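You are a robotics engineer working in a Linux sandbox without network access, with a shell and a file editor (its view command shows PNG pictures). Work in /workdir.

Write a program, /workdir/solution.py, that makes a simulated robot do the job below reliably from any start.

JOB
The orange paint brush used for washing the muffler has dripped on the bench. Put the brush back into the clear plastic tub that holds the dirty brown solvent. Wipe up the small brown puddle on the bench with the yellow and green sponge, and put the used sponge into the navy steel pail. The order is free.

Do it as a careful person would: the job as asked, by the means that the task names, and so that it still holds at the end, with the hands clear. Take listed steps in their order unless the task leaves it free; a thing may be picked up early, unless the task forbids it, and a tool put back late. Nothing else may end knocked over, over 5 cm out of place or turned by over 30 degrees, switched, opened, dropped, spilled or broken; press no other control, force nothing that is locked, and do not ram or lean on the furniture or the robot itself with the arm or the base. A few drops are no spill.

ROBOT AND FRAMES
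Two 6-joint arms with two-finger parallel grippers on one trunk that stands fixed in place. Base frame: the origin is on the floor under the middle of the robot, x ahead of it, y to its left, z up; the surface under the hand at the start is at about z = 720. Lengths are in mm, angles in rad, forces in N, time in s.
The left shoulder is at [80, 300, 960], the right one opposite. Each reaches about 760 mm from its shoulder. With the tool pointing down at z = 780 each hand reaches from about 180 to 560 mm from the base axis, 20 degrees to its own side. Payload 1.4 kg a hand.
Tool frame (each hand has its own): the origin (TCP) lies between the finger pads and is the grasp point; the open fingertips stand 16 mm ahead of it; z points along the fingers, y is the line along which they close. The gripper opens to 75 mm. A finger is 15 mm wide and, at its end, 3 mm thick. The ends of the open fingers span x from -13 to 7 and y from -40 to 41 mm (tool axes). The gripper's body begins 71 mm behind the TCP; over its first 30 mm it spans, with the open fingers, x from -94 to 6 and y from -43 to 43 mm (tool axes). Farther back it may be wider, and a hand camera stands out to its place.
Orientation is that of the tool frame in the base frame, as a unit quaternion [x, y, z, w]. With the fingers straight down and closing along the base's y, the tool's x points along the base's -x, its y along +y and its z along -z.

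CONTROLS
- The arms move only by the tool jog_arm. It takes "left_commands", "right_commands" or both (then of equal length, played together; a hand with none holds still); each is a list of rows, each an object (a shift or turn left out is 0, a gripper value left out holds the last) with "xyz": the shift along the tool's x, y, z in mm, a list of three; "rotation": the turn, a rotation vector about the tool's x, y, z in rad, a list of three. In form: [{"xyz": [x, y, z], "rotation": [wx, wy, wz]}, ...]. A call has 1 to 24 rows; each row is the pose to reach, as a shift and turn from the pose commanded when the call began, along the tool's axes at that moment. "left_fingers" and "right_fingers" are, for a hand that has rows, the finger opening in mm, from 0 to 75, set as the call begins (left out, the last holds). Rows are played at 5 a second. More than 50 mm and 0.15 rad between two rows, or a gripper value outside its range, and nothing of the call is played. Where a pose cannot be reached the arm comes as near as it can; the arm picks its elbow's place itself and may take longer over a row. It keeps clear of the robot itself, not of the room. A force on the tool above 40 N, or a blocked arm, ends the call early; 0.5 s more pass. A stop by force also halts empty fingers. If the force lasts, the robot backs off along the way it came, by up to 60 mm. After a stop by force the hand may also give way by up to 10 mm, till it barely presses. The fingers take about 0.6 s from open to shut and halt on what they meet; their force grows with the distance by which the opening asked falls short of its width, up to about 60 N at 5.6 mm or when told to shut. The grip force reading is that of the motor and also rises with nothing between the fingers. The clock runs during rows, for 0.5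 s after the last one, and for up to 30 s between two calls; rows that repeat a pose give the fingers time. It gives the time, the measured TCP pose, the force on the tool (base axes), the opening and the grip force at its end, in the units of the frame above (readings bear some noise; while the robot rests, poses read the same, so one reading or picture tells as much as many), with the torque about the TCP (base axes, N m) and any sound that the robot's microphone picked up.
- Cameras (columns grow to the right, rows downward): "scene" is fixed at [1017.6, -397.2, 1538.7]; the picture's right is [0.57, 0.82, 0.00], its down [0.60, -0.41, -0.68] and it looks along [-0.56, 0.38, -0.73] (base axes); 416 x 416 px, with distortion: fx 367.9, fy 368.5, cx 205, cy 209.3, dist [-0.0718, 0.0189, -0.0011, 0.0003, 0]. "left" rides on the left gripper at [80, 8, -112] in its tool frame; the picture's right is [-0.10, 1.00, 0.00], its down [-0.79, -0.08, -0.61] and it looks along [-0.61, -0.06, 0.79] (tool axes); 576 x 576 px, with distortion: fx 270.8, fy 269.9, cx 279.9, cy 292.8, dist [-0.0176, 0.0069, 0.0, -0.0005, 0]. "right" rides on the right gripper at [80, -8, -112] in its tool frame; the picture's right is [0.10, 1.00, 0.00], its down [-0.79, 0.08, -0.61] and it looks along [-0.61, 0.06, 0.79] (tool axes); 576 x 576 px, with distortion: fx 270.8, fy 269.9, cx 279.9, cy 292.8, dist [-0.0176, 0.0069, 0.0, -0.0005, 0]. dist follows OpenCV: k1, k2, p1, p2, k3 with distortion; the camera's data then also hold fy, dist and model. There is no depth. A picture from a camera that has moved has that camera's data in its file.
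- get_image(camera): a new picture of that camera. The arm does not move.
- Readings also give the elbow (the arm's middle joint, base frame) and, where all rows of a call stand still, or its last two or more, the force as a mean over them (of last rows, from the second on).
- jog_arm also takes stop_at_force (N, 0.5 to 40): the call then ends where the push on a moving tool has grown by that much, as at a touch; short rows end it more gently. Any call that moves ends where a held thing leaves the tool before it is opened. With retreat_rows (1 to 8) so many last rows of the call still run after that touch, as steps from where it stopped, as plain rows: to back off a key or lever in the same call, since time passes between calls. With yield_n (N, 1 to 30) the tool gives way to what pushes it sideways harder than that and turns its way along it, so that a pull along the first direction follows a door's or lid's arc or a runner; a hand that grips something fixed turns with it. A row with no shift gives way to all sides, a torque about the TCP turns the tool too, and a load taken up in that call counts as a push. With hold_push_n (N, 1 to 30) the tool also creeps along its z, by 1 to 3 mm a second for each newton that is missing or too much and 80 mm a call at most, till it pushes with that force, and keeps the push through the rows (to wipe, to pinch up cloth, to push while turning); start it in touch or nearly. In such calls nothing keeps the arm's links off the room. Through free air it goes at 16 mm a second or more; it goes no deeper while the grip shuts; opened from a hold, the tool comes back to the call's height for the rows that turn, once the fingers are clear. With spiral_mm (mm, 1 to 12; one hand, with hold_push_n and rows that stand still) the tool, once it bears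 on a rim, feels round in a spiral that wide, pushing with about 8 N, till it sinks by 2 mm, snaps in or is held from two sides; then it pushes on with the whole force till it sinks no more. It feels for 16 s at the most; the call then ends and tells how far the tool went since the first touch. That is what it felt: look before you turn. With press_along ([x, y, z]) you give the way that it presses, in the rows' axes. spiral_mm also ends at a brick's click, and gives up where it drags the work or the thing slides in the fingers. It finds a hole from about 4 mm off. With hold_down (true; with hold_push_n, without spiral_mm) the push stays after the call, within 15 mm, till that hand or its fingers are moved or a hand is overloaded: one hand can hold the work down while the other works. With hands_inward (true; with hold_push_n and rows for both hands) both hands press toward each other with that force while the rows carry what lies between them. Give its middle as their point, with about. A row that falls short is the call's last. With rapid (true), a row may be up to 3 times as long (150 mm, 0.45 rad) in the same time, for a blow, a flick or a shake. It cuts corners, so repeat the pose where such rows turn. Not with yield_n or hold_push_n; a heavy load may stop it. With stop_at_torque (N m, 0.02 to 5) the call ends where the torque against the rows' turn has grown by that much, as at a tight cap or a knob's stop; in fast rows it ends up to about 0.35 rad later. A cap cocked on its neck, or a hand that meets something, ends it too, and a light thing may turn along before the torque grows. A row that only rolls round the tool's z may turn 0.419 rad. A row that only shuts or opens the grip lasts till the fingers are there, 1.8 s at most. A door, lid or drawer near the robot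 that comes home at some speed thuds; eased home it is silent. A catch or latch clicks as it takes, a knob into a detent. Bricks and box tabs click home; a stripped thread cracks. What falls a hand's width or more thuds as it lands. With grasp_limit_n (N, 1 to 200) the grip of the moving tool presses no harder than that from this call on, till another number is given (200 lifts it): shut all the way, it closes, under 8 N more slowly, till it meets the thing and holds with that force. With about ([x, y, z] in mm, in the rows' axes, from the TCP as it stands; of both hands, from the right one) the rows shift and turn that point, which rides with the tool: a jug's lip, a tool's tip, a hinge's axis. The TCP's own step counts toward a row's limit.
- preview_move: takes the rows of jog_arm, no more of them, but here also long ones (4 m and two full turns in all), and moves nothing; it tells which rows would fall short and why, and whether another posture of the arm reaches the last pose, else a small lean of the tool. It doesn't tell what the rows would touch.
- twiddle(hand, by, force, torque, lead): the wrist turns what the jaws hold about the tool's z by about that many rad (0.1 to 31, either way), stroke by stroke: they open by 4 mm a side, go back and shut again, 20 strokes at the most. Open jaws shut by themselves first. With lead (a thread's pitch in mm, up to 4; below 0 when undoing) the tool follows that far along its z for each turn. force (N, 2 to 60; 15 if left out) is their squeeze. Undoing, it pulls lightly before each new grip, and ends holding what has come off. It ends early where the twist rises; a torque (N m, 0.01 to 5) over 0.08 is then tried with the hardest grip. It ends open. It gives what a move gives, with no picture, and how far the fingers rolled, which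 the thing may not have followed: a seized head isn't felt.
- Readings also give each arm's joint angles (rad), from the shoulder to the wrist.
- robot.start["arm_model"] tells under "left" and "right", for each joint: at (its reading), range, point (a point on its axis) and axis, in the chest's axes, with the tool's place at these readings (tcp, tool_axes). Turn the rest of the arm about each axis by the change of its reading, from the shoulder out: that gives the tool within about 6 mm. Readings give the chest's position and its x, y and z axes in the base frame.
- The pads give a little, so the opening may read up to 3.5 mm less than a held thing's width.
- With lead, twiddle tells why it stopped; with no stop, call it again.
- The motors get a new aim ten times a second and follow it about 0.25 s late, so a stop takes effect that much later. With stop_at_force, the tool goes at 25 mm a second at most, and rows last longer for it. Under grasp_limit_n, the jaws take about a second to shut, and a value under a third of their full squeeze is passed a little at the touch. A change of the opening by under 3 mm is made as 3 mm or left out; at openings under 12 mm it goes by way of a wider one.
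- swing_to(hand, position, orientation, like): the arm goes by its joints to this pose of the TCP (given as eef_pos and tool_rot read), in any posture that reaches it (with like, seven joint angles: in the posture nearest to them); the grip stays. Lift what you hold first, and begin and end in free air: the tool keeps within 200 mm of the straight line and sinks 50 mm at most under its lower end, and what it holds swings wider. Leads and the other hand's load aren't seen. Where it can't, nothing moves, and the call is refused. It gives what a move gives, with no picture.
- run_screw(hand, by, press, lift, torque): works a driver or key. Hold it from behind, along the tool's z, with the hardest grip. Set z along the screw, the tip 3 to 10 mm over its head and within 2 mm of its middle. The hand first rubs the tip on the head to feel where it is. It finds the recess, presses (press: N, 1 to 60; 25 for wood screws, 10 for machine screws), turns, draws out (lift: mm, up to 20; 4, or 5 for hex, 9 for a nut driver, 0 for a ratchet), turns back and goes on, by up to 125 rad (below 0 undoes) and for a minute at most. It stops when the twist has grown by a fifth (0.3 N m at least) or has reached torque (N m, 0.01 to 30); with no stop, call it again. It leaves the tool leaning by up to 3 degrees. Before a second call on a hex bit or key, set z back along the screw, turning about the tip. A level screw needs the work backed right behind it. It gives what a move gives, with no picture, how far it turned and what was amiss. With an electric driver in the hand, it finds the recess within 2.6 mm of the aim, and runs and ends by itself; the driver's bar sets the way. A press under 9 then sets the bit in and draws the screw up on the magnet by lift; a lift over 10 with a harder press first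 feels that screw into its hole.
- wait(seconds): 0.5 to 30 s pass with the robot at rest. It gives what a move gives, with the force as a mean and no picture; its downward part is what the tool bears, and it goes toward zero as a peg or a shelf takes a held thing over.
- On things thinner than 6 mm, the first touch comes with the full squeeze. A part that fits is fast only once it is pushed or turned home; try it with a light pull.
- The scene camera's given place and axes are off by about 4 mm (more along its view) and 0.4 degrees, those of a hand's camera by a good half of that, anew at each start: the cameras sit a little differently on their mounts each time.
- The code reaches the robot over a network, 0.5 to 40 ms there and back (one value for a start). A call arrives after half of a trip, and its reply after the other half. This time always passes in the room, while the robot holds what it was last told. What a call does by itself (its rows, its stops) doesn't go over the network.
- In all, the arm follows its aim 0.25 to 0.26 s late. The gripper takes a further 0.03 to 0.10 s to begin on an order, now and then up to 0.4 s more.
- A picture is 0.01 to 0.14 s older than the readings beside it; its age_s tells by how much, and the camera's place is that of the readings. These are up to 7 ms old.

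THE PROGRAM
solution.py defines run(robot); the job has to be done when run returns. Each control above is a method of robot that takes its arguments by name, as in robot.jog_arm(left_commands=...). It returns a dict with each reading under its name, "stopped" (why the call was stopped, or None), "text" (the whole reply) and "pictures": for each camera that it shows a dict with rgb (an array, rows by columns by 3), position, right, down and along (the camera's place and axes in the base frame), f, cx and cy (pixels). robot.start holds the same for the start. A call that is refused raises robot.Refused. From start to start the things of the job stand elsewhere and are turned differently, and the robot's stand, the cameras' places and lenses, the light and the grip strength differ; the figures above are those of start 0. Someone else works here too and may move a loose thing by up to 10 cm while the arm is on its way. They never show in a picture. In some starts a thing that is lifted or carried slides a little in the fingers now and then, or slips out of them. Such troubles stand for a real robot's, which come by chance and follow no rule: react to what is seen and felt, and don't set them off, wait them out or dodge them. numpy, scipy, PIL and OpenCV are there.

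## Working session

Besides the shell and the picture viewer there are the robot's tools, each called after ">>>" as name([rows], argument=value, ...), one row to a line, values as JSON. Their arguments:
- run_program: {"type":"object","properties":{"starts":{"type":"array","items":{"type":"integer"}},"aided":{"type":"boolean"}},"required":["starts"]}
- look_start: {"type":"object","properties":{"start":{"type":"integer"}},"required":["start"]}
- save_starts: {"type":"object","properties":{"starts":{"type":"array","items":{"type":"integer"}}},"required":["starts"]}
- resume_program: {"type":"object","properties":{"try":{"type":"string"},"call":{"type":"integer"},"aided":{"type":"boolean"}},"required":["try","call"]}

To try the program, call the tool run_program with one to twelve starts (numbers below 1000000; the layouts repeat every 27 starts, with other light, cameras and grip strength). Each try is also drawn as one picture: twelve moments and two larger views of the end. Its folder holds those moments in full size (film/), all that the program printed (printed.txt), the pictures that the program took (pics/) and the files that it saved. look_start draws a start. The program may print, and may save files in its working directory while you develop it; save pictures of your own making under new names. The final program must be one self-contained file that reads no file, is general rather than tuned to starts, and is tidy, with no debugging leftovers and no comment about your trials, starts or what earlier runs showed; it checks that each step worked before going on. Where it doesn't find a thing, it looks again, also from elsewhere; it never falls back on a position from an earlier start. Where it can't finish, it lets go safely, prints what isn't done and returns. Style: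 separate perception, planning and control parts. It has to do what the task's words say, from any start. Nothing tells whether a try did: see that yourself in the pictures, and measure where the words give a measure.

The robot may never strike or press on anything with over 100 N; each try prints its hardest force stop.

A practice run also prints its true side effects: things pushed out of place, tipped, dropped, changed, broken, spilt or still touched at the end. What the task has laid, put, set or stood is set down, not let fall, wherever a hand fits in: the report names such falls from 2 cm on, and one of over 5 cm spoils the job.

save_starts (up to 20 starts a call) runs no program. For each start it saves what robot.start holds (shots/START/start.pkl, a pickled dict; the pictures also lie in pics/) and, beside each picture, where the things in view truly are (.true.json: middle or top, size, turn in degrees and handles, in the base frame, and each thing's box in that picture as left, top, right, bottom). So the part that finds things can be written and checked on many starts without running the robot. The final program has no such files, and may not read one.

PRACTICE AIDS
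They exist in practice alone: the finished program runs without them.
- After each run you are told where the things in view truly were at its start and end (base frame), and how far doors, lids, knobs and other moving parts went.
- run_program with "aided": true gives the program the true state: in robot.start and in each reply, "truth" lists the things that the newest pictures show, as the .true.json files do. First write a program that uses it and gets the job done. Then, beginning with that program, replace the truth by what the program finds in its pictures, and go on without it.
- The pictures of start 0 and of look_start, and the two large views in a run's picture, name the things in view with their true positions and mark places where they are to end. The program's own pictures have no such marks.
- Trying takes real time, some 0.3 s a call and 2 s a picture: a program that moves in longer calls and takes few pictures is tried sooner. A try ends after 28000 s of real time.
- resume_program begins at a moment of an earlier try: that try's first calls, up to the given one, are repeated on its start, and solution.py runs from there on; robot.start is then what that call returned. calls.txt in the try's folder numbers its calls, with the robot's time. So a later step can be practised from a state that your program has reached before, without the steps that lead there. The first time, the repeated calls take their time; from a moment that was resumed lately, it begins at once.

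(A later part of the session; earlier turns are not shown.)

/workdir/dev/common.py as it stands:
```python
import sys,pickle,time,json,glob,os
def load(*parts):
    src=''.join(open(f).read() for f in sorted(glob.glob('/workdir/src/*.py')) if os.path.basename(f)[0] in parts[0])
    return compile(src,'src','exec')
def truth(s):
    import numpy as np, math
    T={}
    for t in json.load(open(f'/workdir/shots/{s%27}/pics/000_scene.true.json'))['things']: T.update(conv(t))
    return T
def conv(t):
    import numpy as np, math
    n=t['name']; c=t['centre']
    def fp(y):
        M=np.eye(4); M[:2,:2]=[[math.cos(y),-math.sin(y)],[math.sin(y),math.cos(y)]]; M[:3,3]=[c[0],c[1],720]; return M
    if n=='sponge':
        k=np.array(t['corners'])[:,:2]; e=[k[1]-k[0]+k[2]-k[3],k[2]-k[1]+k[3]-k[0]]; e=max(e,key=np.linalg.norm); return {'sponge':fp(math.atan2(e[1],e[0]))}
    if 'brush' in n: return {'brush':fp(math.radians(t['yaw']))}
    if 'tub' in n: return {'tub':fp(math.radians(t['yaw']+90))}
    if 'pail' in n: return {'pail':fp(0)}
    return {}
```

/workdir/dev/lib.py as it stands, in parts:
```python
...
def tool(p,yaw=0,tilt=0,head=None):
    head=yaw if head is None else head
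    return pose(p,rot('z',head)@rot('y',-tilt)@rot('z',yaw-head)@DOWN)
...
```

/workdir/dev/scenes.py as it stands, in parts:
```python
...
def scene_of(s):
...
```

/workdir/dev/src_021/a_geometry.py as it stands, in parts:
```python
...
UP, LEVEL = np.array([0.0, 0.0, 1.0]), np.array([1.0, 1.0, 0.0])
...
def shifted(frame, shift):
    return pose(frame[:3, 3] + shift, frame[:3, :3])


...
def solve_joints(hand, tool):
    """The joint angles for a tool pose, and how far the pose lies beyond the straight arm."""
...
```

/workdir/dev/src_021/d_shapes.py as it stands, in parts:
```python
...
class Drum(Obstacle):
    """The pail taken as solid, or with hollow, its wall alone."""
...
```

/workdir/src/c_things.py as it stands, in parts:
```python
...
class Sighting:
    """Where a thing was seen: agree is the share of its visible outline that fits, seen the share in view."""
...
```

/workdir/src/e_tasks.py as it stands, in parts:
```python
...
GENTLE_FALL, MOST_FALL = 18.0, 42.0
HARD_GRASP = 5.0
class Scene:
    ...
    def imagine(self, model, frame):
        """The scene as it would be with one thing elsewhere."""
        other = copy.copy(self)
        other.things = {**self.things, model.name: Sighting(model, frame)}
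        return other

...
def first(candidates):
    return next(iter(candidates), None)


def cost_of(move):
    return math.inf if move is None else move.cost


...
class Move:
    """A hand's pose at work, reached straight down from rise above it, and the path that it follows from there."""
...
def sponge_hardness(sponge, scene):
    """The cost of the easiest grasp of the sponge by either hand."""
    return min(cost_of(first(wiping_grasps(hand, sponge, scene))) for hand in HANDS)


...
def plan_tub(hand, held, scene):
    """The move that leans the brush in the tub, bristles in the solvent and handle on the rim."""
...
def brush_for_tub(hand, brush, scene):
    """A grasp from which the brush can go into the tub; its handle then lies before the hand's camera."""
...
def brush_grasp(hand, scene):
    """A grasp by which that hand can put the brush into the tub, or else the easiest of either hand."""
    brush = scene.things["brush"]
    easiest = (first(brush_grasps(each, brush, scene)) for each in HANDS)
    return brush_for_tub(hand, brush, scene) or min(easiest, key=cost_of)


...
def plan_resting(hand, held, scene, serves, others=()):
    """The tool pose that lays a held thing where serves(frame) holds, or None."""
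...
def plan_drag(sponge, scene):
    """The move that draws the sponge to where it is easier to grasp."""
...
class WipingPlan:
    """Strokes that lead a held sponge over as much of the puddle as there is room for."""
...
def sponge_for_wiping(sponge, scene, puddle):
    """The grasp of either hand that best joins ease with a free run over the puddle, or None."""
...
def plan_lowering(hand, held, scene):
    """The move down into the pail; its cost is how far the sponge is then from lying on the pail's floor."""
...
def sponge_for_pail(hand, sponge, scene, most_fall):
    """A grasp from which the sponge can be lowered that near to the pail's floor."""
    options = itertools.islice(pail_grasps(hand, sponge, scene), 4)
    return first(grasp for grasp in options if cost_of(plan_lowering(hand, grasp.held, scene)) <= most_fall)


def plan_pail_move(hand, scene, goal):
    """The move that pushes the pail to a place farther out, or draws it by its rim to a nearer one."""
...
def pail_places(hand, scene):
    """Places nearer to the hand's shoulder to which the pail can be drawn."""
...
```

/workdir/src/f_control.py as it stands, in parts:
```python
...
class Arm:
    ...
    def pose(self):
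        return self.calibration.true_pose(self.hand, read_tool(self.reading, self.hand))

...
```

```bash
cd /workdir && cat src/g_skills.py src/h_job.py
```

```text
# ======================================================================================
# Control: skills made of looks and motions
# ======================================================================================

GRIP_FORCE = {"brush": 30.0, "sponge": 10.0}
TOUCHING, WIPING, DRAGGING = 4.0, 12.0, 24.0


class Worker:
    """The robot's skills. The soft arms press by aiming beyond what they touch."""

    def __init__(self, robot):
        start = robot.start
        self.calibration = Calibration(
            {hand: inverse(read_tool(start, hand)) @ View(hand, start["pictures"][hand]).given for hand in HANDS})
        self.arms = {hand: Arm(robot, hand, self.calibration) for hand in HANDS}
        self.scene = Scene()
        self.lookout = Lookout(robot, self.calibration, self.arms, self.scene)

    def holder(self, name):
        return first(arm for arm in self.arms.values() if arm.held is not None and arm.held.model.name == name)

    def travel(self, arm, goal):
        """Goes to a pose in free air, with an eye on the pail where the way leads close by it."""
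        other = self.arms[opposite(arm.hand)]
        route = plan_route(arm.shape, arm.joints, solve_joints(arm.hand, goal)[0],
                           self.scene.obstacles() + [Floor(), Cluster(other.balls)])
        if route is None:
            raise Setback("there is no free way")
        pail = self.scene.things.get("pail")
        for count, stage in enumerate(split_route(arm.shape, arm.joints, route, pail)):
            if count > 0:
                self.lookout.look("scene")
                if self.scene.things["pail"].apart(pail) > 20.0:
                    raise Setback("the pail has moved")
            arm.swing(stage)
        if np.linalg.norm(arm.miss(goal)) > 35.0:
            arm.command = read_tool(arm.reading, arm.hand)
            raise Setback(f"the {arm.hand} arm has fallen short")

    def rise(self, arm):
        above = hover(arm.shape, arm.aim, 45.0, self.scene.obstacles())
        if above is not None:
            arm.slide(above)

    def park(self, hand):
        arm, goal = self.arms[hand], parking_pose(hand)
        if np.linalg.norm(arm.miss(goal)) > 30.0:
            self.travel(arm, goal)

    def use(self, hand):
        """The arm of that hand, once the other one is out of its way."""
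        self.park(opposite(hand))
        return self.arms[hand]

    def view_from(self, hand, tool):
        self.travel(self.use(hand), tool)
        return self.lookout.look(hand)

    def views_of(self, hand, point, rolls=(0.0,)):
        """Pictures of a point, one for each roll of the hand for which there is room."""
        for roll in rolls:
            tool = overlook(self.arms[hand].shape, point, self.scene, roll)
            if tool is not None:
                yield self.view_from(hand, tool)

    def search(self, name):
        """Makes sure of where a thing is: looks from the fixed camera, over its likely places and all about."""
        things = self.scene.things

        def views():
            last = things.get(name)
            yield self.lookout.look("scene")
            for thing in filter(None, dict.fromkeys((things.get(name), last))):
                yield from self.views_of(nearer_hand(thing.place), thing.place, (0.0, 0.8, -0.8))
            for hand in HANDS:
                for tool in survey_poses(hand):
                    yield self.view_from(hand, tool)

        if name not in self.scene.lost:
            return things[name]
        seen = []
        for view in views():
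            seen = [view] + seen[:2] if view.camera in HANDS else seen
            if name in self.scene.lost and name in OPENING and len(seen) == 3:
                found = find_anyhow(name, seen)
                if found is not None:
                    self.scene.note(found)
            if name not in self.scene.lost:
                return things[name]
        raise Impasse(f"the {name} is nowhere to be seen")

    def close_in(self, name, plan):
        """Brings a hand over a thing in steps, till it is seen where the plan has it. Returns the arm and the move.

        Where the thing does not show, the hand steps back to look; if it has not moved, the hand was hiding it.
        """
        move, thing, hidden = None, self.search(name), False
        for step in range(8):
            move = move or plan()
            if move is None:
                raise Setback(f"there is no way to work on the {name}")
            arm = self.use(move.hand)
            held, low = arm.held, shifted(move.tool, UP * move.rise)
            if held is None:
                arm.open_to(move.opening)
            high, way = hover(arm.shape, low, 50.0, self.scene.obstacles()), difference(arm.aim, low)
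            close = high is None or step > 0 and np.linalg.norm(way[:3]) < 110.0 and np.linalg.norm(way[3:]) < 0.4
            self.travel(arm, low if close else high)
            if not self.lookout.sights(name, move.hand) and close and not hidden:
                self.scene.lost.add(name)
                close, hidden = False, self.search(name).apart(thing) < 15.0
            seen = self.scene.things[name]
            changed = seen.model is not thing.model or seen.apart(thing) > 7.0 or arm.held is not held
            move, thing = None if changed else move.carried(thing.motion_to(seen)), seen
            if close and not changed:
                drift = pose(self.lookout.drift(arm.hand))
                seen.frame = drift @ seen.frame
                return arm, move.carried(drift)
        raise Setback(f"the {name} does not stay in place")

    def take(self, name, plan):
        arm, grasp = self.close_in(name, plan)
        breadth = grasp.held.size[1]
        with arm.lowered(grasp.tool, TOUCHING if name == "brush" else 0.0):
            arm.fingers(0.0, GRIP_FORCE[name])
            if not 0.42 * breadth < arm.width < breadth + 5.0:
                arm.open_to(grasp.opening)
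                self.scene.lost.add(name)
                raise Setback(f"the fingers have missed the {name}")
            arm.held = held_as(self.scene.things.pop(name), arm.pose)
            self.scene.away.add(name)
        self.lookout.look(arm.hand)
        return arm

    def expect(self, thing):
        """Notes that a thing which was away should now lie about there on the bench."""
        model = thing.model
        self.scene.things[model.name] = Sighting(model, flat_pose(*thing.place[:2], yaw_of(thing.frame), model.rest))
        self.scene.away.discard(model.name)
        self.scene.lost.add(model.name)

    def check_grip(self, arm):
        """Takes note if the held thing has left the fingers."""
        if arm.held is None:
            return
        name, load = arm.held.model.name, arm.load
        with contextlib.suppress(Setback):
            arm.fingers(0.0, GRIP_FORCE[name])
        if arm.width < Arm.EMPTY_WIDTH:
            arm.open_to(OPENING[name])
            self.expect(load)

    def lay(self, arm, tool):
        """Sets the held thing down on the bench."""
        name, low = arm.held.model.name, shifted(tool, UP * STRAIGHT_DOWN)
        self.use(arm.hand)
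        self.travel(arm, low)
        self.lookout.look(arm.hand)
        if not can_set_down(arm.shape, tool, self.scene.obstacles(), 4.0):
            raise Setback(f"the place for the {name} is no longer free")
        with arm.lowered(tool, TOUCHING):
            self.expect(arm.load)
            arm.open_to(OPENING[name])
        self.rise(arm)
        self.lookout.look(arm.hand)

    def drag_sponge(self):
        arm, move = self.close_in("sponge", lambda: plan_drag(self.scene.things["sponge"], self.scene))
        sponge = self.scene.things["sponge"]
        with arm.lowered(move.tool, DRAGGING):
            self.expect(Sighting(sponge.model, shifted(sponge.frame, move.path[0][:3, 3] - move.tool[:3, 3])))
            arm.haul(move.path[0], 8.0)
        self.rise(arm)
        self.lookout.look(arm.hand)

    def wipe(self, arm, plan):
        """Rubs the held sponge to and fro along each stroke."""
        self.use(arm.hand)
        for stroke in plan.strokes:
            self.travel(arm, shifted(stroke.tool, UP * stroke.rise))
            self.lookout.look(arm.hand)
            if not plan.is_free(stroke, self.scene):
                raise Setback("the way over the puddle is no longer free")
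            with arm.lowered(stroke.tool, WIPING):
                origin = arm.aim
                for goal in (stroke.path[0], stroke.tool):
                    arm.haul(goal, 6.0, step=12.0)
                arm.slide(origin)

    def lean_brush(self, arm):
        """Leans the held brush in the tub."""
        _, move = self.close_in("tub", lambda: plan_tub(arm.hand, arm.held, self.scene))
        with arm.lowered(move.tool, TOUCHING / 2):
            self.scene.things["brush"] = arm.load
            arm.open_to(min(move.opening, arm.width + 20.0))

    def move_pail(self, goal):
        """Slides the pail to a place, and notes where it stood before the robot first touched it."""
        hand, pail = nearer_hand(goal), self.search("pail")

        def plan():
            if self.scene.things["pail"].apart(pail) > 25.0:
                raise Setback("the pail has moved")
            return plan_pail_move(hand, self.scene, goal)

        arm, move = self.close_in("pail", plan)
        if self.scene.pail_home is None:
            self.scene.pail_home = self.scene.things["pail"].place
        way = move.path[0][:3, 3] - move.tool[:3, 3]
        with arm.lowered(move.tool):
            self.expect(Sighting(MODELS["pail"][0], pose(goal)))
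            arm.haul(move.path[0], 5.0, step=8.0)
            arm.nudge((move.path[0][:3, 3] - arm.aim[:3, 3] - way * 14.0 / np.linalg.norm(way)) * LEVEL, step=8.0)
        self.rise(arm)
        self.lookout.look(hand)

    def lower_sponge(self, arm):
        """Lowers the held sponge to the pail's floor, lets go and comes out by the same way."""
        _, move = self.close_in("pail", lambda: plan_lowering(arm.hand, arm.held, self.scene))
        gone = [arm.aim]
        try:
            for tool in move.path[:1] + move.path[1::2]:
                arm.follow(tool)
                if arm.miss(tool)[2] < -20.0:
                    raise Setback("the hand has met something on its way into the pail")
                gone.append(arm.aim)
            arm.open_to(move.opening)
        finally:
            arm.slide(*gone[::-1], step=10.0)
            self.rise(arm)


# ======================================================================================
# The job
# ======================================================================================

class Job:
    """The steps of the job. Each does what is needed next, and returns True once it has seen that it is done."""

    TURNS = 16
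    WIPING_PASSES = 5

    def __init__(self, robot):
        self.robot, self.worker = robot, Worker(robot)
        self.scene, self.lookout = self.worker.scene, self.worker.lookout
        self.survey_left = [(hand, tool) for part in (slice(3), slice(3, None))
                            for hand in HANDS for tool in list(survey_poses(hand))[part]]
        self.unwiped, self.passes, self.fresh_grasp = None, 0, False
        self.most_fall = GENTLE_FALL

    def attempt(self, step):
        """Repeats a step till it is done. Returns None then, or else what stood in its way."""
        trouble = "it could not be confirmed"
        for _ in range(self.TURNS):
            try:
                if step():
                    return None
            except Impasse as impasse:
                return str(impasse)
            except (Setback, self.robot.Refused) as setback:
                trouble = str(setback)
                for arm in self.worker.arms.values():
                    with contextlib.suppress(Setback, self.robot.Refused):
                        self.worker.check_grip(arm)
        return trouble

    def survey(self):
        """Looks the bench over from several sides, till the things and the puddle have been found."""
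        scene = self.scene
        while self.survey_left:
            self.worker.view_from(*self.survey_left.pop(0))
            if len(self.survey_left) <= 6:
                self.lookout.review()
                scene.bench = BenchOutline(self.worker.calibration)
                scene.puddle = find_puddle(self.lookout.views, list(scene.things.values()), scene.bench)
                if scene.puddle is not None and not scene.lost:
                    break
        self.unwiped = scene.puddle
        return True

    def set_aside(self, arm, serves=None, others=()):
        """Lays the held thing on the bench, if possible at a place for which serves(thing) holds."""
        model = arm.held.model
        tool = None
        if serves is not None:
            tool = plan_resting(arm.hand, arm.held, self.scene, lambda frame: serves(Sighting(model, frame)), others)
        if tool is None:
            tool = plan_resting(arm.hand, arm.held, self.scene, lambda frame: True)
        if tool is None:
            raise Setback(f"there is no free place for the {model.name}")
        self.worker.lay(arm, tool)

    def return_brush(self):
        """Takes the brush and leans it in the tub; where the grasp does not serve, by way of the bench."""
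        worker, scene = self.worker, self.scene
        tub = worker.search("tub")
        hand = nearer_hand(tub.place)
        if worker.holder("brush") is None:
            if "brush" in scene.away:
                return self.check_brush(hand)
            if brush_in_tub(worker.search("brush"), tub):
                scene.away.add("brush")
                return True
            worker.take("brush", lambda: brush_grasp(hand, scene))
        arm = worker.holder("brush")
        if plan_tub(arm.hand, arm.held, scene) is None:
            self.set_aside(arm, lambda brush: cost_of(brush_for_tub(hand, brush, scene)) <= 2.0)
        else:
            worker.lean_brush(arm)
        return False

    def check_brush(self, hand):
        """Looks from two sides whether the brush lies in the tub."""
        worker, scene = self.worker, self.scene
        views = list(worker.views_of(hand, scene.things["tub"].place + UP * 30.0, (0.7, -0.7)))
        brush = find_anyhow("brush", views, [scene.things["brush"].frame]) if views else None
        if brush is None:
            worker.expect(scene.things["brush"])
            return False
        scene.things["brush"] = brush
        if not brush_in_tub(brush, scene.things["tub"]):
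            scene.away.discard("brush")
        return "brush" in scene.away

    def wipe_puddle(self):
        """Wipes and looks in turn till no stain shows, with a new grasp where the old one does not reach."""
        worker, scene = self.worker, self.scene
        if scene.puddle is None:
            raise Impasse("no puddle has been found")
        arm = worker.holder("sponge")
        if self.unwiped is None:
            self.unwiped = self.check_puddle(arm)
        if len(self.unwiped) == 0:
            return True
        if self.passes >= self.WIPING_PASSES:
            raise Impasse("a stain remains")
        if arm is None:
            self.fetch_sponge()
            return False
        plan = WipingPlan(arm.hand, arm.held, scene, self.unwiped)
        if plan.share > (0.0 if self.fresh_grasp else 0.6):
            self.unwiped, self.passes, self.fresh_grasp = None, self.passes + 1, False
            worker.wipe(arm, plan)
        else:
            self.passes += self.fresh_grasp
            self.set_aside(arm)
        return False

    def fetch_sponge(self):
        """Takes the sponge for wiping, or first draws it nearer if it is hard to grasp."""
        worker, scene = self.worker, self.scene
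        sponge = worker.search("sponge")
        if sponge_hardness(sponge, scene) > HARD_GRASP and plan_drag(sponge, scene) is not None:
            worker.drag_sponge()
        else:
            worker.take("sponge", lambda: sponge_for_wiping(scene.things["sponge"], scene, self.unwiped))
            self.fresh_grasp = True

    def check_puddle(self, arm):
        """Points all over what is left of the puddle; all of it if its place cannot be seen."""
        puddle = self.scene.puddle
        middle, views = np.append(puddle.mean(axis=0), BENCH), []
        hand = nearer_hand(middle) if arm is None else arm.hand
        for view in self.worker.views_of(hand, middle, (0.6, -0.6, 0.0, 1.2)):
            views.append(view)
            remains = puddle_remains(views, list(self.scene.things.values()), puddle) if len(views) > 1 else None
            if remains is not None:
                return remains
        return puddle

    def scene_for_sponge(self):
        """The scene with the pail where a hand can reach down to its floor."""
        pail = self.worker.search("pail")
        hand = nearer_hand(pail.place)
        if np.linalg.norm((pail.place - arm_base(hand))[:2]) < 520.0:
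            return self.scene
        place = first(pail_places(hand, self.scene))
        return self.scene if place is None else self.scene.imagine(pail.model, pose(place))

    def bin_sponge(self):
        """Sets the sponge down in the pail, which is first drawn nearer if it stands too far out."""
        worker, scene = self.worker, self.scene
        hand = nearer_hand(worker.search("pail").place)
        arm = worker.holder("sponge")
        if arm is None and "sponge" in scene.away | scene.lost and self.check_sponge(hand):
            return True
        if arm is not None and cost_of(plan_lowering(arm.hand, arm.held, scene)) <= self.most_fall:
            worker.lower_sponge(arm)
            return False
        ready = self.scene_for_sponge()
        if arm is not None:
            self.set_aside(arm, lambda sponge: sponge_for_pail(hand, sponge, ready, GENTLE_FALL) is not None,
                           [Drum(ready.things["pail"].frame)])
        elif ready is not scene:
            worker.search("sponge")
            worker.move_pail(ready.things["pail"].place)
        else:
            worker.take("sponge", lambda: sponge_for_pail(hand, scene.things["sponge"], scene, GENTLE_FALL)
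                        or sponge_for_pail(hand, scene.things["sponge"], scene, MOST_FALL))
            self.most_fall = MOST_FALL
        return False

    def check_sponge(self, hand):
        """Looks whether the sponge lies in the pail."""
        scene = self.scene
        views = self.worker.views_of(hand, scene.things["pail"].place + UP * 60.0, (0.0, 0.8))
        if any(sponge_in_pail(view, scene.things["pail"]) for view in views):
            scene.things.pop("sponge", None)
            scene.away.add("sponge")
            return True
        if "sponge" in scene.away:
            self.worker.expect(Sighting(MODELS["sponge"][0], scene.things["pail"].frame))
        return False

    def restore_pail(self):
        home = self.scene.pail_home
        if home is None or np.linalg.norm(self.worker.search("pail").place - home) < 20.0:
            return True
        self.worker.move_pail(home)
        return False

    def clear_hands(self):
        for arm in self.worker.arms.values():
            if arm.held is not None:
                self.set_aside(arm)
        for hand in HANDS:
            self.worker.park(hand)
        return True


def run(robot):
    job = Job(robot)
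    for step, undone in ((job.survey, "the bench has not been looked over"),
                         (job.return_brush, "the brush is not in the tub"),
                         (job.wipe_puddle, "the puddle is not wiped up"),
                         (job.bin_sponge, "the sponge is not in the pail"),
                         (job.restore_pail, "the pail is not back in its place"),
                         (job.clear_hands, "the hands are not clear")):
        trouble = job.attempt(step)
        if trouble is not None:
            print(f"Not done: {undone} ({trouble}).")
```

```bash
cd /workdir && cat src/d_shapes.py; cat dev/scenes.py; cat dev/twipe.py; cat dev/tlow.py; cat dev/tdrag.py; cat dev/ttub.py; cat dev/sum.sh; cat build.sh
```

```text
# ======================================================================================
# Planning: the shapes of the hand and of the things, and routes clear of them
# ======================================================================================

SAG = 10.0


def box_balls(low, high, spacing=15.0):
    """Points all over a box, as balls (x, y, z, radius) without radius."""
    counts = np.ceil((np.array(high) - low) / spacing).astype(int) + 1
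    points = np.array(list(itertools.product(*map(np.linspace, low, high, counts))))
    return np.c_[points, np.zeros(len(points))]


def rod_balls(start, end, radius, count):
    shares = np.linspace(0, 1, count)[:, None]
    return np.append(start, radius) * (1 - shares) + np.append(end, radius) * shares


def moved(frame, balls):
    return np.column_stack([apply(frame, balls[:, :3]), balls[:, 3]])


@functools.lru_cache(maxsize=None)
def finger_balls(opening):
    edges = []
    for side in (1, -1):
        corners = finger_corners(side, opening)
        tips, roots = (np.vstack([end, (end[:2] + end[2:]) / 2]) for end in (corners[:4], corners[4:]))
        edges += [rod_balls(tip, root, 0.0, 9) for tip, root in zip(tips, roots)]
    return np.vstack(edges)


@functools.lru_cache(maxsize=None)
def palm_balls(hand):
    """The gripper's body with its camera on a stalk."""
    return np.vstack([box_balls((-94, -46, -101), (6, 46, -66), 20.0),
                      rod_balls((-44, 0, -100), (-44, 0, -190), 31.0, 6),
                      rod_balls((-10, 0, -114), (70, 8 * SIDE[hand], -114), 7.0, 10),
                      [(82, 8 * SIDE[hand], -114, 17.0)]])


class HandShape:
    """A hand's fingers, its body and what it holds, as balls in the tool's axes."""

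    def __init__(self, hand, opening, held=None):
        self.hand, self.fingers, self.body = hand, finger_balls(round(opening)), palm_balls(hand)
        self.load = np.zeros((0, 4))
        if held is not None:
            self.load = moved(held.frame, box_balls(-held.size / 2, held.size / 2, 20.0))

    def limbs(self, joints):
        """The balls of the hand's body and of the arm, in the base frame."""
        places, tool = arm_chain(self.hand, joints)
        return np.vstack([moved(tool, self.body), rod_balls(places[1], places[2], 40.0, 8),
                          rod_balls(places[2], places[3], 38.0, 3), np.append(places[4], 42.0)])

    def tips(self, tool):
        return moved(tool, np.vstack([self.fingers, self.load]))

    def whole(self, joints):
        return np.vstack([self.limbs(joints), self.tips(tool_pose(self.hand, joints))])

    def room(self, tool, obstacles, spare=7.0):
        """The clearance at a pose, where fingers and load may touch the bench; negative if it is out of reach."""
        joints = reach(self.hand, tool, spare=spare)
        if joints is None:
            return -math.inf
        return min(clearance(self.limbs(joints), obstacles + [Floor()]) - 4.0, clearance(self.tips(tool), obstacles))


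def rectangle_distance(offsets, halves):
    """The signed distance of points from a box about the origin, in any number of dimensions."""
    beyond = np.abs(offsets) - halves
    return np.linalg.norm(np.maximum(beyond, 0), axis=1) + np.minimum(beyond.max(axis=1), 0)


class Obstacle:
    """Something with a signed distance; berth is the clearance that routes like to keep from it."""

    berth = 25.0


class Floor(Obstacle):
    """The bench top."""

    berth = 40.0

    @staticmethod
    def distance(points):
        return points[:, 2] - BENCH


class Block(Obstacle):
    def __init__(self, middle, size):
        self.into, self.halves = inverse(middle), np.array(size) / 2

    def distance(self, points):
        return rectangle_distance(apply(self.into, points), self.halves)


class Drum(Obstacle):
    """The pail taken as solid, or with hollow, its wall alone."""

    berth = 35.0

    def __init__(self, frame, hollow=False):
        self.middle = frame[:2, 3]
        self.radius, self.half = (PAIL_RADIUS - 1.0, RIM_BEAD) if hollow else (0.0, PAIL_RADIUS + 2.0)

    def beside(self, points):
        return np.abs(np.linalg.norm(points[:, :2] - self.middle, axis=1) - self.radius) - self.half

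    def distance(self, points):
        beside, above = self.beside(points), points[:, 2] - BENCH - PAIL_HEIGHT
        return np.hypot(np.maximum(beside, 0), np.maximum(above, 0)) + np.minimum(np.maximum(beside, above), 0)

    def headroom(self, balls, margin):
        """How far balls can sink straight down before one comes within the margin of the rim."""
        depth = (balls[:, 3] + margin) ** 2 - np.maximum(self.beside(balls), 0) ** 2
        over = depth > 0
        return float(np.min(balls[over, 2] - BENCH - PAIL_HEIGHT - np.sqrt(depth[over]), initial=math.inf))


class Basin(Obstacle):
    """The tub's sloping wall."""

    def __init__(self, frame):
        self.into = inverse(frame)

    def distance(self, points):
        local = apply(self.into, points)
        inset = 3.0 + 6.0 * np.clip(1 - local[:, 2] / TUB_SIZE[2], 0, 1)
        across = rectangle_distance(local[:, :2], TUB_SIZE[:2] / 2) + inset
        return rectangle_distance(np.column_stack([across, local[:, 2]]), (3.0, TUB_SIZE[2]))


class Cluster(Obstacle):
    """Balls, such as those of the other arm."""

    def __init__(self, balls):
        self.balls = balls[balls[:, 3] > 10.0] + (0, 0, 0, 25.0)

    def distance(self, points):
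        return (np.linalg.norm(points[:, None] - self.balls[:, :3], axis=2) - self.balls[:, 3]).min(axis=1)


CHEST = Block(pose((0.0, 0.0, 870.0)), (220.0, 800.0, 100.0))


def clearances(balls, obstacles):
    return np.array([np.min(thing.distance(balls[:, :3]) - balls[:, 3], initial=math.inf) for thing in obstacles])


def clearance(balls, obstacles):
    return float(np.min(clearances(balls, obstacles), initial=math.inf))


def joint_steps(start, goal, step=0.05):
    return np.linspace(start, goal, int(np.max(np.abs(goal - start) / (1, 1, 1, 1.5, 1.5, 3)) / step) + 2)


def plan_route(shape, start, goal, obstacles):
    """Joint waypoints from start to goal that keep the arm clear, or None."""
    def room(joints):
        return clearances(shape.whole(joints) - (0.0, 0.0, SAG, 0.0), obstacles)

    def free(chain, needed):
        steps = [joints for a, b in zip(chain, chain[1:]) for joints in joint_steps(a, b)[1:]]
        return all(np.all(room(joints) >= needed) for joints in steps[::-1])

    def raised(joints, lift, fold):
        return np.clip(joints + (0, -lift, fold, 0, 0, 0), JOINT_LOW + 0.1, JOINT_HIGH - 0.1)

    ends = np.minimum(room(start), room(goal))
    for share in (1.0, 0.5):
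        needed = np.minimum(share * np.array([thing.berth for thing in obstacles]), ends - 4.0)
        if free([start, goal], needed):
            return [goal]
        for lift, fold in itertools.product((0.1, 0.2, 0.32, 0.45, 0.65, 0.9), (0.0, 0.25, -0.25, 0.5)):
            first, middle, last = (raised(joints, lift, fold) for joints in (start, (start + goal) / 2, goal))
            for stops in ([middle], [first], [last], [first, last]):
                if free([start] + stops + [goal], needed):
                    return stops + [goal]
    return None


def split_route(shape, start, route, pail):
    """The route in stages: short ones where the hand draws near to the pail below its rim."""
    chain = [start] + route
    stages, gone, last = [[]], 0.0, shape.whole(start)
    for joints in (joints for a, b in zip(chain, chain[1:]) for joints in joint_steps(a, b, 0.03)[1:]):
        balls = shape.whole(joints)
        gone += float(np.linalg.norm(balls - last, axis=1).max())
        last = balls
        low = balls[balls[:, 2] - balls[:, 3] < BENCH + PAIL_HEIGHT + 10.0]
        if pail is not None and gone > 60.0 and np.any(Drum(pail.frame).beside(low) - low[:, 3] < 100.0):
            stages.append([])
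            gone = 0.0
        stages[-1].append(joints)
    return [stage for stage in stages if stage]


import sys; sys.path.insert(0,'/workdir/dev'); from data import *; exec(load('abcde'))
np.set_printoptions(precision=0,suppress=True,linewidth=200)
import os
def scene_of(s):
    f=f'/workdir/dev/sc{s}.pkl'
    if not os.path.exists(f):
        V,D=views(s,globals())
        class C: pass
        C.views=[V[i] for i in D['cal']]; C.pairs=D['pairs']
        W=[v for v in V if v.tag in('scene','homeL','homeR','l0','l1','l2','r0','r1','r2')]
        T={n:min([f for f in [find_on_bench(n,v) for v in W] if f],key=lambda f:f.error) for n in MODELS}
        B=BenchOutline(C); pickle.dump(({n:t.frame for n,t in T.items()},B.sides,find_puddle(W,list(T.values()),B)),open(f,'wb'))
    T,sides,pud=pickle.load(open(f,'rb')); S=Scene(); S.things={n:Sighting(MODELS[n][0],t) for n,t in T.items()}
    S.bench=BenchOutline.__new__(BenchOutline); S.bench.sides=sides; S.puddle=pud; return S

def after_brush(S):
    B=S.things['brush']; g=brush_grasp('left',S); held=g.held
    if g.hand!='left' or plan_tub('left',held,S) is None:
        t=plan_resting(g.hand,g.held,S,lambda f:cost_of(brush_for_tub('left',Sighting(B.model,f),S))<=2); held=brush_for_tub('left',Sighting(B.model,t@g.held.frame),S).held
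    m=plan_tub('left',held,S); S.things['brush']=Sighting(B.model,m.tool@held.frame); return S
exec(open('/workdir/dev/scenes.py').read())
def desc(g): return '%s c%.1f off%.0f lean%.0f'%(g.hand[0],g.cost,g.held.frame[0,3],np.degrees(np.arctan(g.held.frame[2,0]/g.held.frame[0,0])))
for s in map(int,sys.argv[1:]) if len(sys.argv)>1 else range(108,135):
    S=scene_of(s); t=time.time(); gb=brush_grasp('left',S); S=after_brush(S); tb=time.time()-t; Sp=S.things['sponge']
    out=[s,'brush',desc(gb),'pitch %.0f'%np.degrees(np.arcsin(S.things['brush'].frame[2,0])),'%.1fs'%tb,'| sponge',Sp.place[:2],'h%.1f'%sponge_hardness(Sp,S)]
    if sponge_hardness(Sp,S)>HARD_GRASP:
        m=plan_drag(Sp,S)
        if m:
            way=m.path[0][:3,3]-m.tool[:3,3]; S=S.imagine(Sp.model,shifted(Sp.frame,way)); Sp=S.things['sponge']; out+=['drag']
        else: out+=['NO DRAG']
    left=S.puddle
    for k in range(3):
        t=time.time(); g=sponge_for_wiping(Sp,S,left); t=time.time()-t
        if g is None: out+=['NONE']; break
        W=WipingPlan(g.hand,g.held,S,left)
        out+=['|',desc(g),'cov %.2f'%W.share,['%.0f/%.0f%s'%(np.linalg.norm((m.tool-m.path[0])[:3,3]),np.degrees(yaw_of(m.tool@g.held.frame)),'^'*int(m.rise>40)) for m in W.strokes],'%.1fs'%t]
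        left=W.left
        if len(left)<8: break
        tool=plan_resting(g.hand,g.held,S,lambda f:True); S=S.imagine(Sp.model,tool@g.held.frame); Sp=S.things['sponge']
    print(*out,flush=True)
exec(open('/workdir/dev/scenes.py').read())
for s in range(108,135,2):
    S=after_brush(scene_of(s)); Sp=S.things.pop('sponge'); P=S.things['pail']; p=first(pail_places('right',S)); S2=S.imagine(P.model,pose(p))
    g=first(wiping_grasps('left',Sighting(Sp.model,flat_pose(400,250,0,736)),Scene())) 
    t=plan_resting('left',g.held,S,lambda f:sponge_for_pail('right',Sighting(Sp.model,f),S2,GENTLE_FALL) is not None,[Drum(pose(p))])
    if t is None: print(s,'none'); continue
    f=t@g.held.frame; g2=sponge_for_pail('right',Sighting(Sp.model,f),S2,GENTLE_FALL); m=plan_lowering('right',g2.held,S2)
    b=m.path[-1]; sh=HandShape('right',75,g2.held)
    print(s,p,f[:2,3],'fall %.0f'%m.cost,'lean %.0f'%np.degrees(np.arccos(-b[2,2])),'roll %.0f'%np.degrees(solve_joints('right',b)[0][5]),'clear %.1f'%clearance(sh.whole(solve_joints('right',b)[0]),[Drum(pose(p),True)]),'load %.1f'%clearance(moved(b,sh.load),[Drum(pose(p),True)]),flush=True)
exec(open('/workdir/dev/scenes.py').read())
for s in range(108,135):
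    S=after_brush(scene_of(s)); Sp=S.things['sponge']
    G=[first(wiping_grasps(h,Sp,S)) for h in HANDS]; g=sponge_for_wiping(Sp,S,S.puddle)
    out=[s,Sp.place[:2],round(np.degrees(yaw_of(Sp.frame))),['%.1f'%cost_of(x) for x in G]]
    if g: out+=[g.hand,'%.1f'%g.cost,'cover %.2f'%plan_wiping(g.hand,g.held,S,S.puddle)[1].mean()]
    if cost_of(g)>5:
        t=time.time(); m=plan_drag(Sp,S)
        if m:
            way=m.path[0][:3,3]-m.tool[:3,3]; S2=S.imagine(Sp.model,shifted(Sp.frame,way))
            out+=['drag',m.hand,way[:2],'lean %.0f'%np.degrees(np.arccos(-m.tool[2,2])),'then %.1f'%cost_of(sponge_for_wiping(S2.things['sponge'],S2,S.puddle)),'%.1fs'%(time.time()-t)]
        else: out.append('NO DRAG')
    print(*out,flush=True)
exec(open('/workdir/dev/scenes.py').read())
rng=np.random.default_rng(0)
for s in range(108,135):
    S=scene_of(s); B=S.things['brush']; T=S.things['tub']; P=S.things['pail']
    tool=B.frame@tips_at((BRUSH_NECK-3,0,6-11),downward(0,0,0)); held=held_as(B,tool)
    ok=0; t=time.time(); 
    for k in range(12):
        S2=S.imagine(T.model,shifted(T.frame,np.r_[rng.normal(0,6,2),0])@pose(axes=turn('z',rng.normal(0,.03))))
        h=Sighting(held.model,held.frame@twist(np.r_[rng.normal(0,3),0,rng.normal(0,1),0,rng.normal(0,.04),0]))
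        ok+=plan_tub('left',h,S2) is not None
    m=plan_tub('left',held,S)
    print(s,'tub',T.place[:2],round(np.degrees(yaw_of(T.frame))),'r%.0f'%np.linalg.norm(T.place[:2]-arm_base('left')[:2]),'pud',S.puddle.mean(0),'pail',P.place[:2],'ok',ok,m and ('yaw %.0f'%np.degrees(yaw_of(m.tool@held.frame)),np.degrees(solve_joints('left',m.tool)[0]),'%.0f'%solve_joints('left',shifted(m.tool,UP*m.rise))[1]),'%.1f'%(time.time()-t),flush=True)
for d in /workdir/runs/$1*/; do echo "== $d"; grep -E '^>>|EXC|^  =|plan ' $d/log.txt | grep -vE '^>> (return_brush|wipe_puddle|bin_sponge|restore_pail)|<< (return_brush|wipe_puddle|bin_sponge|restore_pail)' | sed 's/array//g; s/, {.name.*//; s/  */ /g; s/[()'"'"']//g; s/ [0-9.]*s$//' | tr '\n' ';' | cut -c1-${2:-2500}; echo; done
#!/bin/bash
cd /workdir; cat $(ls src/*.py | grep -E "src/[$1]_") "${@:2}" > solution.py
```

```bash
cd /workdir && cp -r src dev/src_023 && cat dev/data.py | head -40 && cat dev/dbg.py && nproc && ls runs | tail -30
```

```text
import sys; sys.path.insert(0,'/workdir/dev'); sys.path.insert(0,'/workdir')
from common import *
def views(s,G):
    run=glob.glob(f'/workdir/runs/01[1-3]_start{s}')[0]; D=pickle.load(open(run+'/views.pkl','rb')); V=[]
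    T={}; mounts={}
    for t in D['truth0']: T.update(conv(t))
    for d,tag in zip(D['views'],D['tags']):
        v=G['View'].__new__(G['View']); v.__dict__.update(d); v.tag=tag; v.colours=None; v.masks={}
        for t in d.get('truth',[]): T.update(conv(t))
        if v.camera!='scene' and 'finger_corners' in G: v.open[:]=1; G['hide_own_hand'](v,v.given@G['inverse'](mounts.setdefault(v.camera,G['inverse'](G['tool_pose'](v.camera,v.joints))@v.given)),75)
        v.T=dict(T); V.append(v)
    return V,D


import pickle,traceback,time as _time
np.set_printoptions(precision=1,suppress=True,linewidth=250)
def say(*a):
    with open('log.txt','a') as f: print(*a,file=f)
_T={'t':0,'pics':0,'calls':0,'truth':{}}
def _conv(t):
    n=t['name']
    for k in ('sponge','brush','tub','pail'):
        if k in n: return k
_play=Arm.play
def play(A,poses,**o):
    t0=_time.time()
    try: _play(A,poses,**o)
    finally:
        r=A.reading;h=A.hand; _T['t']=r.get('time',0)
        who=[f.name for f in traceback.extract_stack()[-5:-1]]
        say('   ',h[0],'t%.1f'%r.get('time',0),'>'.join(who),'n%d'%len(poses),'R%.1f'%(_time.time()-t0),'pos',A.pose[:3,3],'err',A.pose[:3,3]-A.aim[:3,3],'F',r[h+'_wrist_force'],'w',r[h+'_width'],'g',r[h+'_grip_force'],(r['stopped'] or '')[:150],[l for l in r['text'].split('\n') if not l.startswith(('time:','left_','right_','chest','stopped','truth')) and 'joints allow' not in l] or '')
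Arm.play=play
class _Robot:
    def __init__(s,r): s.r=r
    def __getattr__(s,k): return getattr(s.r,k)
    def get_image(s,camera):
        t0=_time.time(); r=s.r.get_image(camera=camera); _T['pics']+=1; _T['gi']=_time.time()-t0
        _T['truth']={_conv(t):t for t in r.get('truth',[]) if _conv(t)}
        return r
def _d(s): return '%s y%.0f a%.2f s%.2f e%.1f'%(s.place,np.degrees(yaw_of(s.frame)),s.agree,s.seen,s.error)
_look=Lookout.look
def look(L,camera):
    t0=_time.time(); v=_look(L,camera); T=_T['truth']; A=L.arms.get(camera)
    say('  LOOK',_T['pics'],camera,'R%.1f/%.1f'%(_T['gi'],_time.time()-t0),' | '.join(n+' '+_d(s)+(' d%s'%(s.place[:2]-T[n]['centre'][:2]) if n in T else '') for n,s in v.found.items()))
    if A is not None and A.held is not None:
        n=A.held.model.name; f=A.held.frame
        say('      held',n,f[:3,3],'pitch %.1f'%np.degrees(np.arcsin(f[2,0])),'load',A.load.place,'truth',{k:x for k,x in T.get(n,{}).items() if k in('centre','yaw','tilt','size')})
    v.truth=T
    return v
Lookout.look=look
def _trace(C,names):
    for n in names:
        def w(f,n=n):
            def g(*a,**k):
                say('>>',n,*[x for x in a[1:] if isinstance(x,str)],'t%.0f'%_T['t'])
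                try: r=f(*a,**k)
                except Exception as e:
                    say('<<',n,'EXC',type(e).__name__,e)
                    if C is Job: _T.setdefault('sb',[]).append(str(e)[:70])
                    raise
                if C is Job: say('<<',n,r)
                return r
            return g
        setattr(C,n,w(getattr(C,n)))
_trace(Job,['survey','return_brush','wipe_puddle','bin_sponge','restore_pail','clear_hands'])
_trace(Worker,['take','lay','drag_sponge','wipe','lean_brush','move_pail','lower_sponge'])
def _res(name,fmt):
    f=globals()[name]
    def g(*a,**k):
        r=f(*a,**k); say('  =',name,fmt(r,*a)); return r
    globals()[name]=g
_res('find_anyhow',lambda r,*a:r and (_d(r),'pitch %.0f'%np.degrees(np.arcsin(r.frame[2,0])),_T['truth'].get(a[0])))
_res('puddle_remains',lambda r,*a:None if r is None else len(r))
_res('find_puddle',lambda r,*a:None if r is None else (len(r),r.mean(0),np.ptp(r,axis=0)))
_res('sponge_in_pail',lambda r,*a:r)
_wp=WipingPlan.__init__
def _wi(P,*a):
    _wp(P,*a)
    if traceback.extract_stack()[-2].name=="wipe_puddle": say("  = wiping",len(a[3]),"share %.2f"%P.share,[round(np.linalg.norm((m.tool-m.path[0])[:3,3])) for m in P.strokes])
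WipingPlan.__init__=_wi
_ci=Worker.close_in
def close_in(W,name,plan):
    def p():
        t=_time.time(); m=plan(); say('  plan',name,m and (m.hand,m.tool[:3,3],'lean %.0f'%np.degrees(np.arccos(min(1,-m.tool[2,2]))),'cost %.1f'%m.cost),'%.1fs'%(_time.time()-t)); return m
    r=_ci(W,name,p); say('  = drift',W.lookout.drift(r[0].hand)[:2]); return r
Worker.close_in=close_in
_run=run
def run(robot):
    t=_time.time(); J=[]; _init=Job.__init__
    def init(s,r): J.append(s); _init(s,r)
    Job.__init__=init
    try: _run(_Robot(robot))
    finally:
        print('t%.0f real%.0f pics%d'%(_T['t'],_time.time()-t,_T['pics']),_T.get('sb',''))
        V=J[0].lookout.views
        pickle.dump([dict(camera=v.camera,pose=v.pose,given=v.given,lens=v.lens,distortion=v.distortion,focal=v.focal,joints=v.joints,open=np.packbits(v.open),truth=getattr(v,'truth',{}),found={n:s.frame for n,s in v.found.items()}) for v in V],open('views.pkl','wb'))
2
020_start157
020_start158
021_start136
021_start138
021_start140
021_start142
021_start144
021_start147
021_start148
021_start151
021_start156
022_start135
022_start137
022_start141
022_start143
022_start149
022_start152
022_start153
022_start154
022_start155
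023_start1000
023_start159
023_start160
023_start161
023_start2001
023_start3002
023_start40003
023_start500004
023_start600005
024_start1000
```

```bash
cd /workdir && cat > dev/tspare.py <<'EOF'
exec(open('/workdir/dev/scenes.py').read())
def sp(m):
    if m is None: return 'NONE'
    ts=[m.tool]+m.path
    return '%s%.0f/%.0f'%(m.hand[0],min(-solve_joints(m.hand,t)[1] for t in ts),min(-solve_joints(m.hand,shifted(t,UP*m.rise))[1] for t in ts))
def lean(m): return 'L%.0f'%np.degrees(np.arccos(min(1,-m.tool[2,2])))
for s in map(int,sys.argv[1:]) if len(sys.argv)>1 else range(108,135):
    S=scene_of(s); t=time.time(); out=[s,s%27]
    B=S.things['brush']; g=brush_grasp('left',S); held=g.held; out+=['brush',sp(g),lean(g),'c%.1f'%g.cost]
    if g.hand!='left' or plan_tub('left',held,S) is None:
        t=plan_resting(g.hand,g.held,S,lambda f:cost_of(brush_for_tub('left',Sighting(B.model,f),S))<=2); out+=['lay',sp(Move(g.hand,t,0))]
        g=brush_for_tub('left',Sighting(B.model,t@g.held.frame),S); held=g.held; out+=[sp(g)]
    m=plan_tub('left',held,S); S.things['brush']=Sighting(B.model,m.tool@held.frame); out+=['tub',sp(m)]
    Sp=S.things['sponge']; out+=['| h%.1f'%sponge_hardness(Sp,S)]
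    if sponge_hardness(Sp,S)>HARD_GRASP:
        m=plan_drag(Sp,S); out+=['drag',sp(m)]
        if m:
            out+=[lean(m)]
            way=m.path[0][:3,3]-m.tool[:3,3]; S=S.imagine(Sp.model,shifted(Sp.frame,way)); Sp=S.things['sponge']
    g=sponge_for_wiping(Sp,S,S.puddle); out+=['sponge',sp(g)]
    if g:
        W=WipingPlan(g.hand,g.held,S,S.puddle); out+=[lean(g),'c%.1f'%g.cost,'cov %.2f'%W.share,[sp(m) for m in W.strokes]]
        S.things.pop('sponge'); P=S.things['pail']; p=first(pail_places('right',S))
        if p is None: out+=['NO PLACE']
        else:
            S2=S.imagine(P.model,pose(p))
            out+=['| pull',sp(plan_pail_move('right',S,p)),'push',sp(plan_pail_move('right',S2,P.place))]
            t=plan_resting(g.hand,g.held,S,lambda f:sponge_for_pail('right',Sighting(Sp.model,f),S2,GENTLE_FALL) is not None,[Drum(pose(p))])
            if t is None: out+=['NO REST']
            else:
                f=t@g.held.frame; g2=sponge_for_pail('right',Sighting(Sp.model,f),S2,GENTLE_FALL); m=plan_lowering('right',g2.held,S2)
                out+=['lay',sp(Move(g.hand,t,0)),sp(g2),'low',sp(m),'f%.0f'%m.cost]
    print(*out,flush=True)
EOF
(OMP_NUM_THREADS=1 python3 dev/tspare.py $(seq 108 121) > /tmp/a.txt 2>&1 &  OMP_NUM_THREADS=1 python3 dev/tspare.py $(seq 122 134) > /tmp/b.txt 2>&1; wait); cat /tmp/a.txt /tmp/b.txt
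```

```text
108 0 brush l23/21 L25 c2.5 tub l188/165 | h4.0 sponge l26/24 L12 c4.0 cov 1.00 ['l14/11', 'l17/14'] | pull r28/14 push r140/136 lay l67/64 r84/80 low r20/20 f7
109 1 brush r183/180 L0 c0.0 lay r101/98 l118/115 tub l110/98 | h1.5 sponge l8/6 L15 c1.5 cov 1.00 ['l73/72', 'l13/11', 'l27/25'] | pull r84/67 push r234/229 lay l18/16 r133/129 low r20/20 f7
110 2 brush r125/122 L5 c0.5 lay r64/62 l64/62 tub l88/75 | h4.5 sponge l13/14 L45 c4.5 cov 1.00 ['l88/83', 'l139/134'] | pull r58/42 push r208/203 lay l175/174 r70/66 low r20/20 f7
111 3 brush r86/84 L0 c0.0 lay r45/43 l85/82 tub l59/43 | h4.0 sponge l8/7 L40 c4.0 cov 1.00 ['l49/47', 'l109/108', 'l189/188'] | pull r15/5 push r77/73 lay l139/137 r12/9 low r20/20 f8
112 4 brush r124/121 L0 c0.0 lay r76/74 l13/10 tub l58/43 | h9.7 drag l11/10 L45 sponge l21/18 L25 c2.5 cov 1.00 ['l34/31', 'l24/21', 'l13/11'] | pull r11/4 push r49/46 lay l77/73 r36/33 low r20/20 f7
113 5 brush r113/111 L0 c0.0 lay r49/46 l64/62 tub l122/109 | h3.5 sponge l13/12 L35 c3.5 cov 1.00 ['l55/53', 'l67/65'] | pull r43/27 push r192/187 lay l138/135 r89/86 low r20/20 f7
114 6 brush r183/180 L0 c0.0 lay r94/91 l60/57 tub l78/66 | h4.0 sponge l22/19 L12 c4.0 cov 1.00 ['l14/11', 'l11/8', 'l10/8', 'l10/7'] | pull r27/14 push r139/135 lay l67/64 r84/80 low r20/20 f7
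115 7 brush l15/13 L10 c1.0 tub l118/101 | h2.0 sponge l10/7 L20 c2.0 cov 1.00 ['l83/79', 'l30/27'] | pull r61/45 push r211/206 lay l133/129 r123/119 low r20/20 f7
116 8 brush r200/196 L0 c0.0 lay r94/91 l60/57 tub l89/76 | h4.0 sponge l14/12 L12 c4.0 cov 1.00 ['l11/1', 'l14/11', 'l15/12'] | pull r107/89 push r258/253 lay l45/42 r104/101 low r20/20 f7
117 9 brush r233/229 L0 c0.0 lay r112/109 l39/36 tub l116/103 | h4.0 sponge l11/10 L21 c4.0 cov 1.00 ['l36/30', 'l25/19', 'l14/13'] | pull r98/81 push r249/244 lay l110/109 r86/83 low r20/20 f7
118 10 brush r88/85 L0 c0.0 lay r76/74 l13/10 tub l67/52 | hinf drag l9/7 L35 sponge l13/9 L16 c3.5 cov 1.00 ['l11/8', 'l36/33', 'l11/8'] | pull r30/20 push r92/88 lay l67/64 r25/23 low r16/16 f5
119 11 brush r195/192 L0 c0.0 lay r178/175 l55/52 tub l97/84 | h2.0 sponge l20/17 L20 c2.0 cov 1.00 ['l63/52', 'l125/121', 'l114/102'] | pull r150/130 push r304/297 lay l139/136 r133/129 low r27/27 f7
120 12 brush l9/7 L25 c2.5 tub l192/168 | h0.0 sponge l69/66 L0 c0.0 cov 1.00 ['l17/15', 'l15/12'] | pull r34/21 push r126/122 lay l54/51 r39/37 low r17/17 f7
121 13 brush r126/123 L0 c0.0 lay r84/82 l56/54 tub l87/74 | h4.2 sponge l12/10 L30 c4.2 cov 1.00 ['l30/28', 'l66/64', 'l129/127'] | pull r36/21 push r185/181 lay l150/147 r93/90 low r20/20 f7
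122 14 brush r101/99 L0 c0.0 lay r49/46 l122/120 tub l39/23 | hinf drag l19/15 L35 sponge l20/17 L0 c0.0 cov 1.00 ['l15/12', 'l11/9'] | pull r32/17 push r159/155 lay l54/51 r70/66 low r20/20 f7
123 15 brush r76/73 L0 c0.0 lay r40/37 l15/12 tub l68/55 | h4.0 sponge l19/16 L13 c4.5 cov 0.92 ['l13/10', 'l11/9', 'l11/9', 'l13/10'] | pull r32/22 push r94/90 lay l30/27 r12/9 low r20/20 f8
124 16 brush l12/9 L0 c0.0 tub l154/140 | h1.0 sponge l25/22 L10 c1.0 cov 1.00 ['l52/49', 'l38/35'] | pull r135/115 push r288/281 lay l93/89 r123/119 low r27/27 f7
125 17 brush r68/67 L15 c1.5 lay r22/21 l60/57 tub l107/94 | h2.0 sponge l17/14 L6 c2.0 cov 1.00 ['l14/11', 'l12/9', 'l11/8', 'l12/9'] | pull r34/22 push r126/122 lay l54/51 r70/66 low r20/20 f7
126 18 brush l8/7 L25 c2.5 tub l201/177 | h2.0 sponge l19/16 L20 c2.0 cov 1.00 ['l102/99', 'l108/105'] | pull r34/20 push r162/157 lay l115/111 r116/112 low r20/20 f7
127 19 brush l30/28 L12 c4.0 tub l67/55 | h3.7 sponge l10/7 L25 c3.7 cov 1.00 ['l79/76', 'l74/64'] | pull r45/29 push r194/190 lay l150/147 r73/70 low r20/20 f7
128 20 brush r232/228 L0 c0.0 lay r143/140 l14/12 tub l159/142 | h2.5 sponge l25/23 L25 c2.5 cov 1.00 ['l30/27', 'l40/38'] | pull r20/5 push r169/164 lay l126/122 r104/101 low r20/20 f7
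129 21 brush r86/83 L5 c0.5 lay r79/76 l139/136 tub l66/49 | h6.5 drag l19/17 L40 sponge l16/13 L5 c0.5 cov 0.98 ['l15/12', 'l11/9', 'l11/8', 'l10/8', 'l11/9'] | pull r21/8 push r133/130 lay l38/36 r70/66 low r20/20 f7
130 22 brush l38/36 L0 c0.0 tub l120/106 | h2.0 sponge l23/20 L20 c2.0 cov 0.99 ['l88/85', 'l27/24', 'l116/104', 'l110/99'] | pull r28/13 push r155/151 lay l113/109 r69/66 low r20/20 f7
131 23 brush r92/90 L0 c0.0 lay r78/76 l47/45 tub l69/54 | hinf drag l18/18 L50 sponge l15/12 L30 c3.0 cov 1.00 ['l16/14', 'l14/12'] | pull r28/18 push r90/86 lay l91/88 r58/55 low r27/27 f7
132 24 brush l57/54 L0 c0.0 tub l132/118 | h0.0 sponge l16/13 L0 c0.0 cov 1.00 ['l11/8', 'l11/8', 'l13/10'] | pull r39/24 push r188/184 lay l58/55 r119/115 low r20/20 f7
133 25 brush l44/42 L0 c0.0 tub l52/40 | h2.5 sponge l24/22 L25 c2.5 cov 1.00 ['l84/81', 'l15/13', 'l144/141'] | pull r44/28 push r193/188 lay l161/157 r62/59 low r20/20 f7
134 26 brush r223/220 L0 c0.0 lay r94/91 l60/57 tub l105/93 | h1.5 sponge l8/7 L15 c1.5 cov 1.00 ['l34/32', 'l54/52', 'l16/14'] | pull r34/22 push r126/122 lay l19/18 r84/80 low r20/20 f7
```

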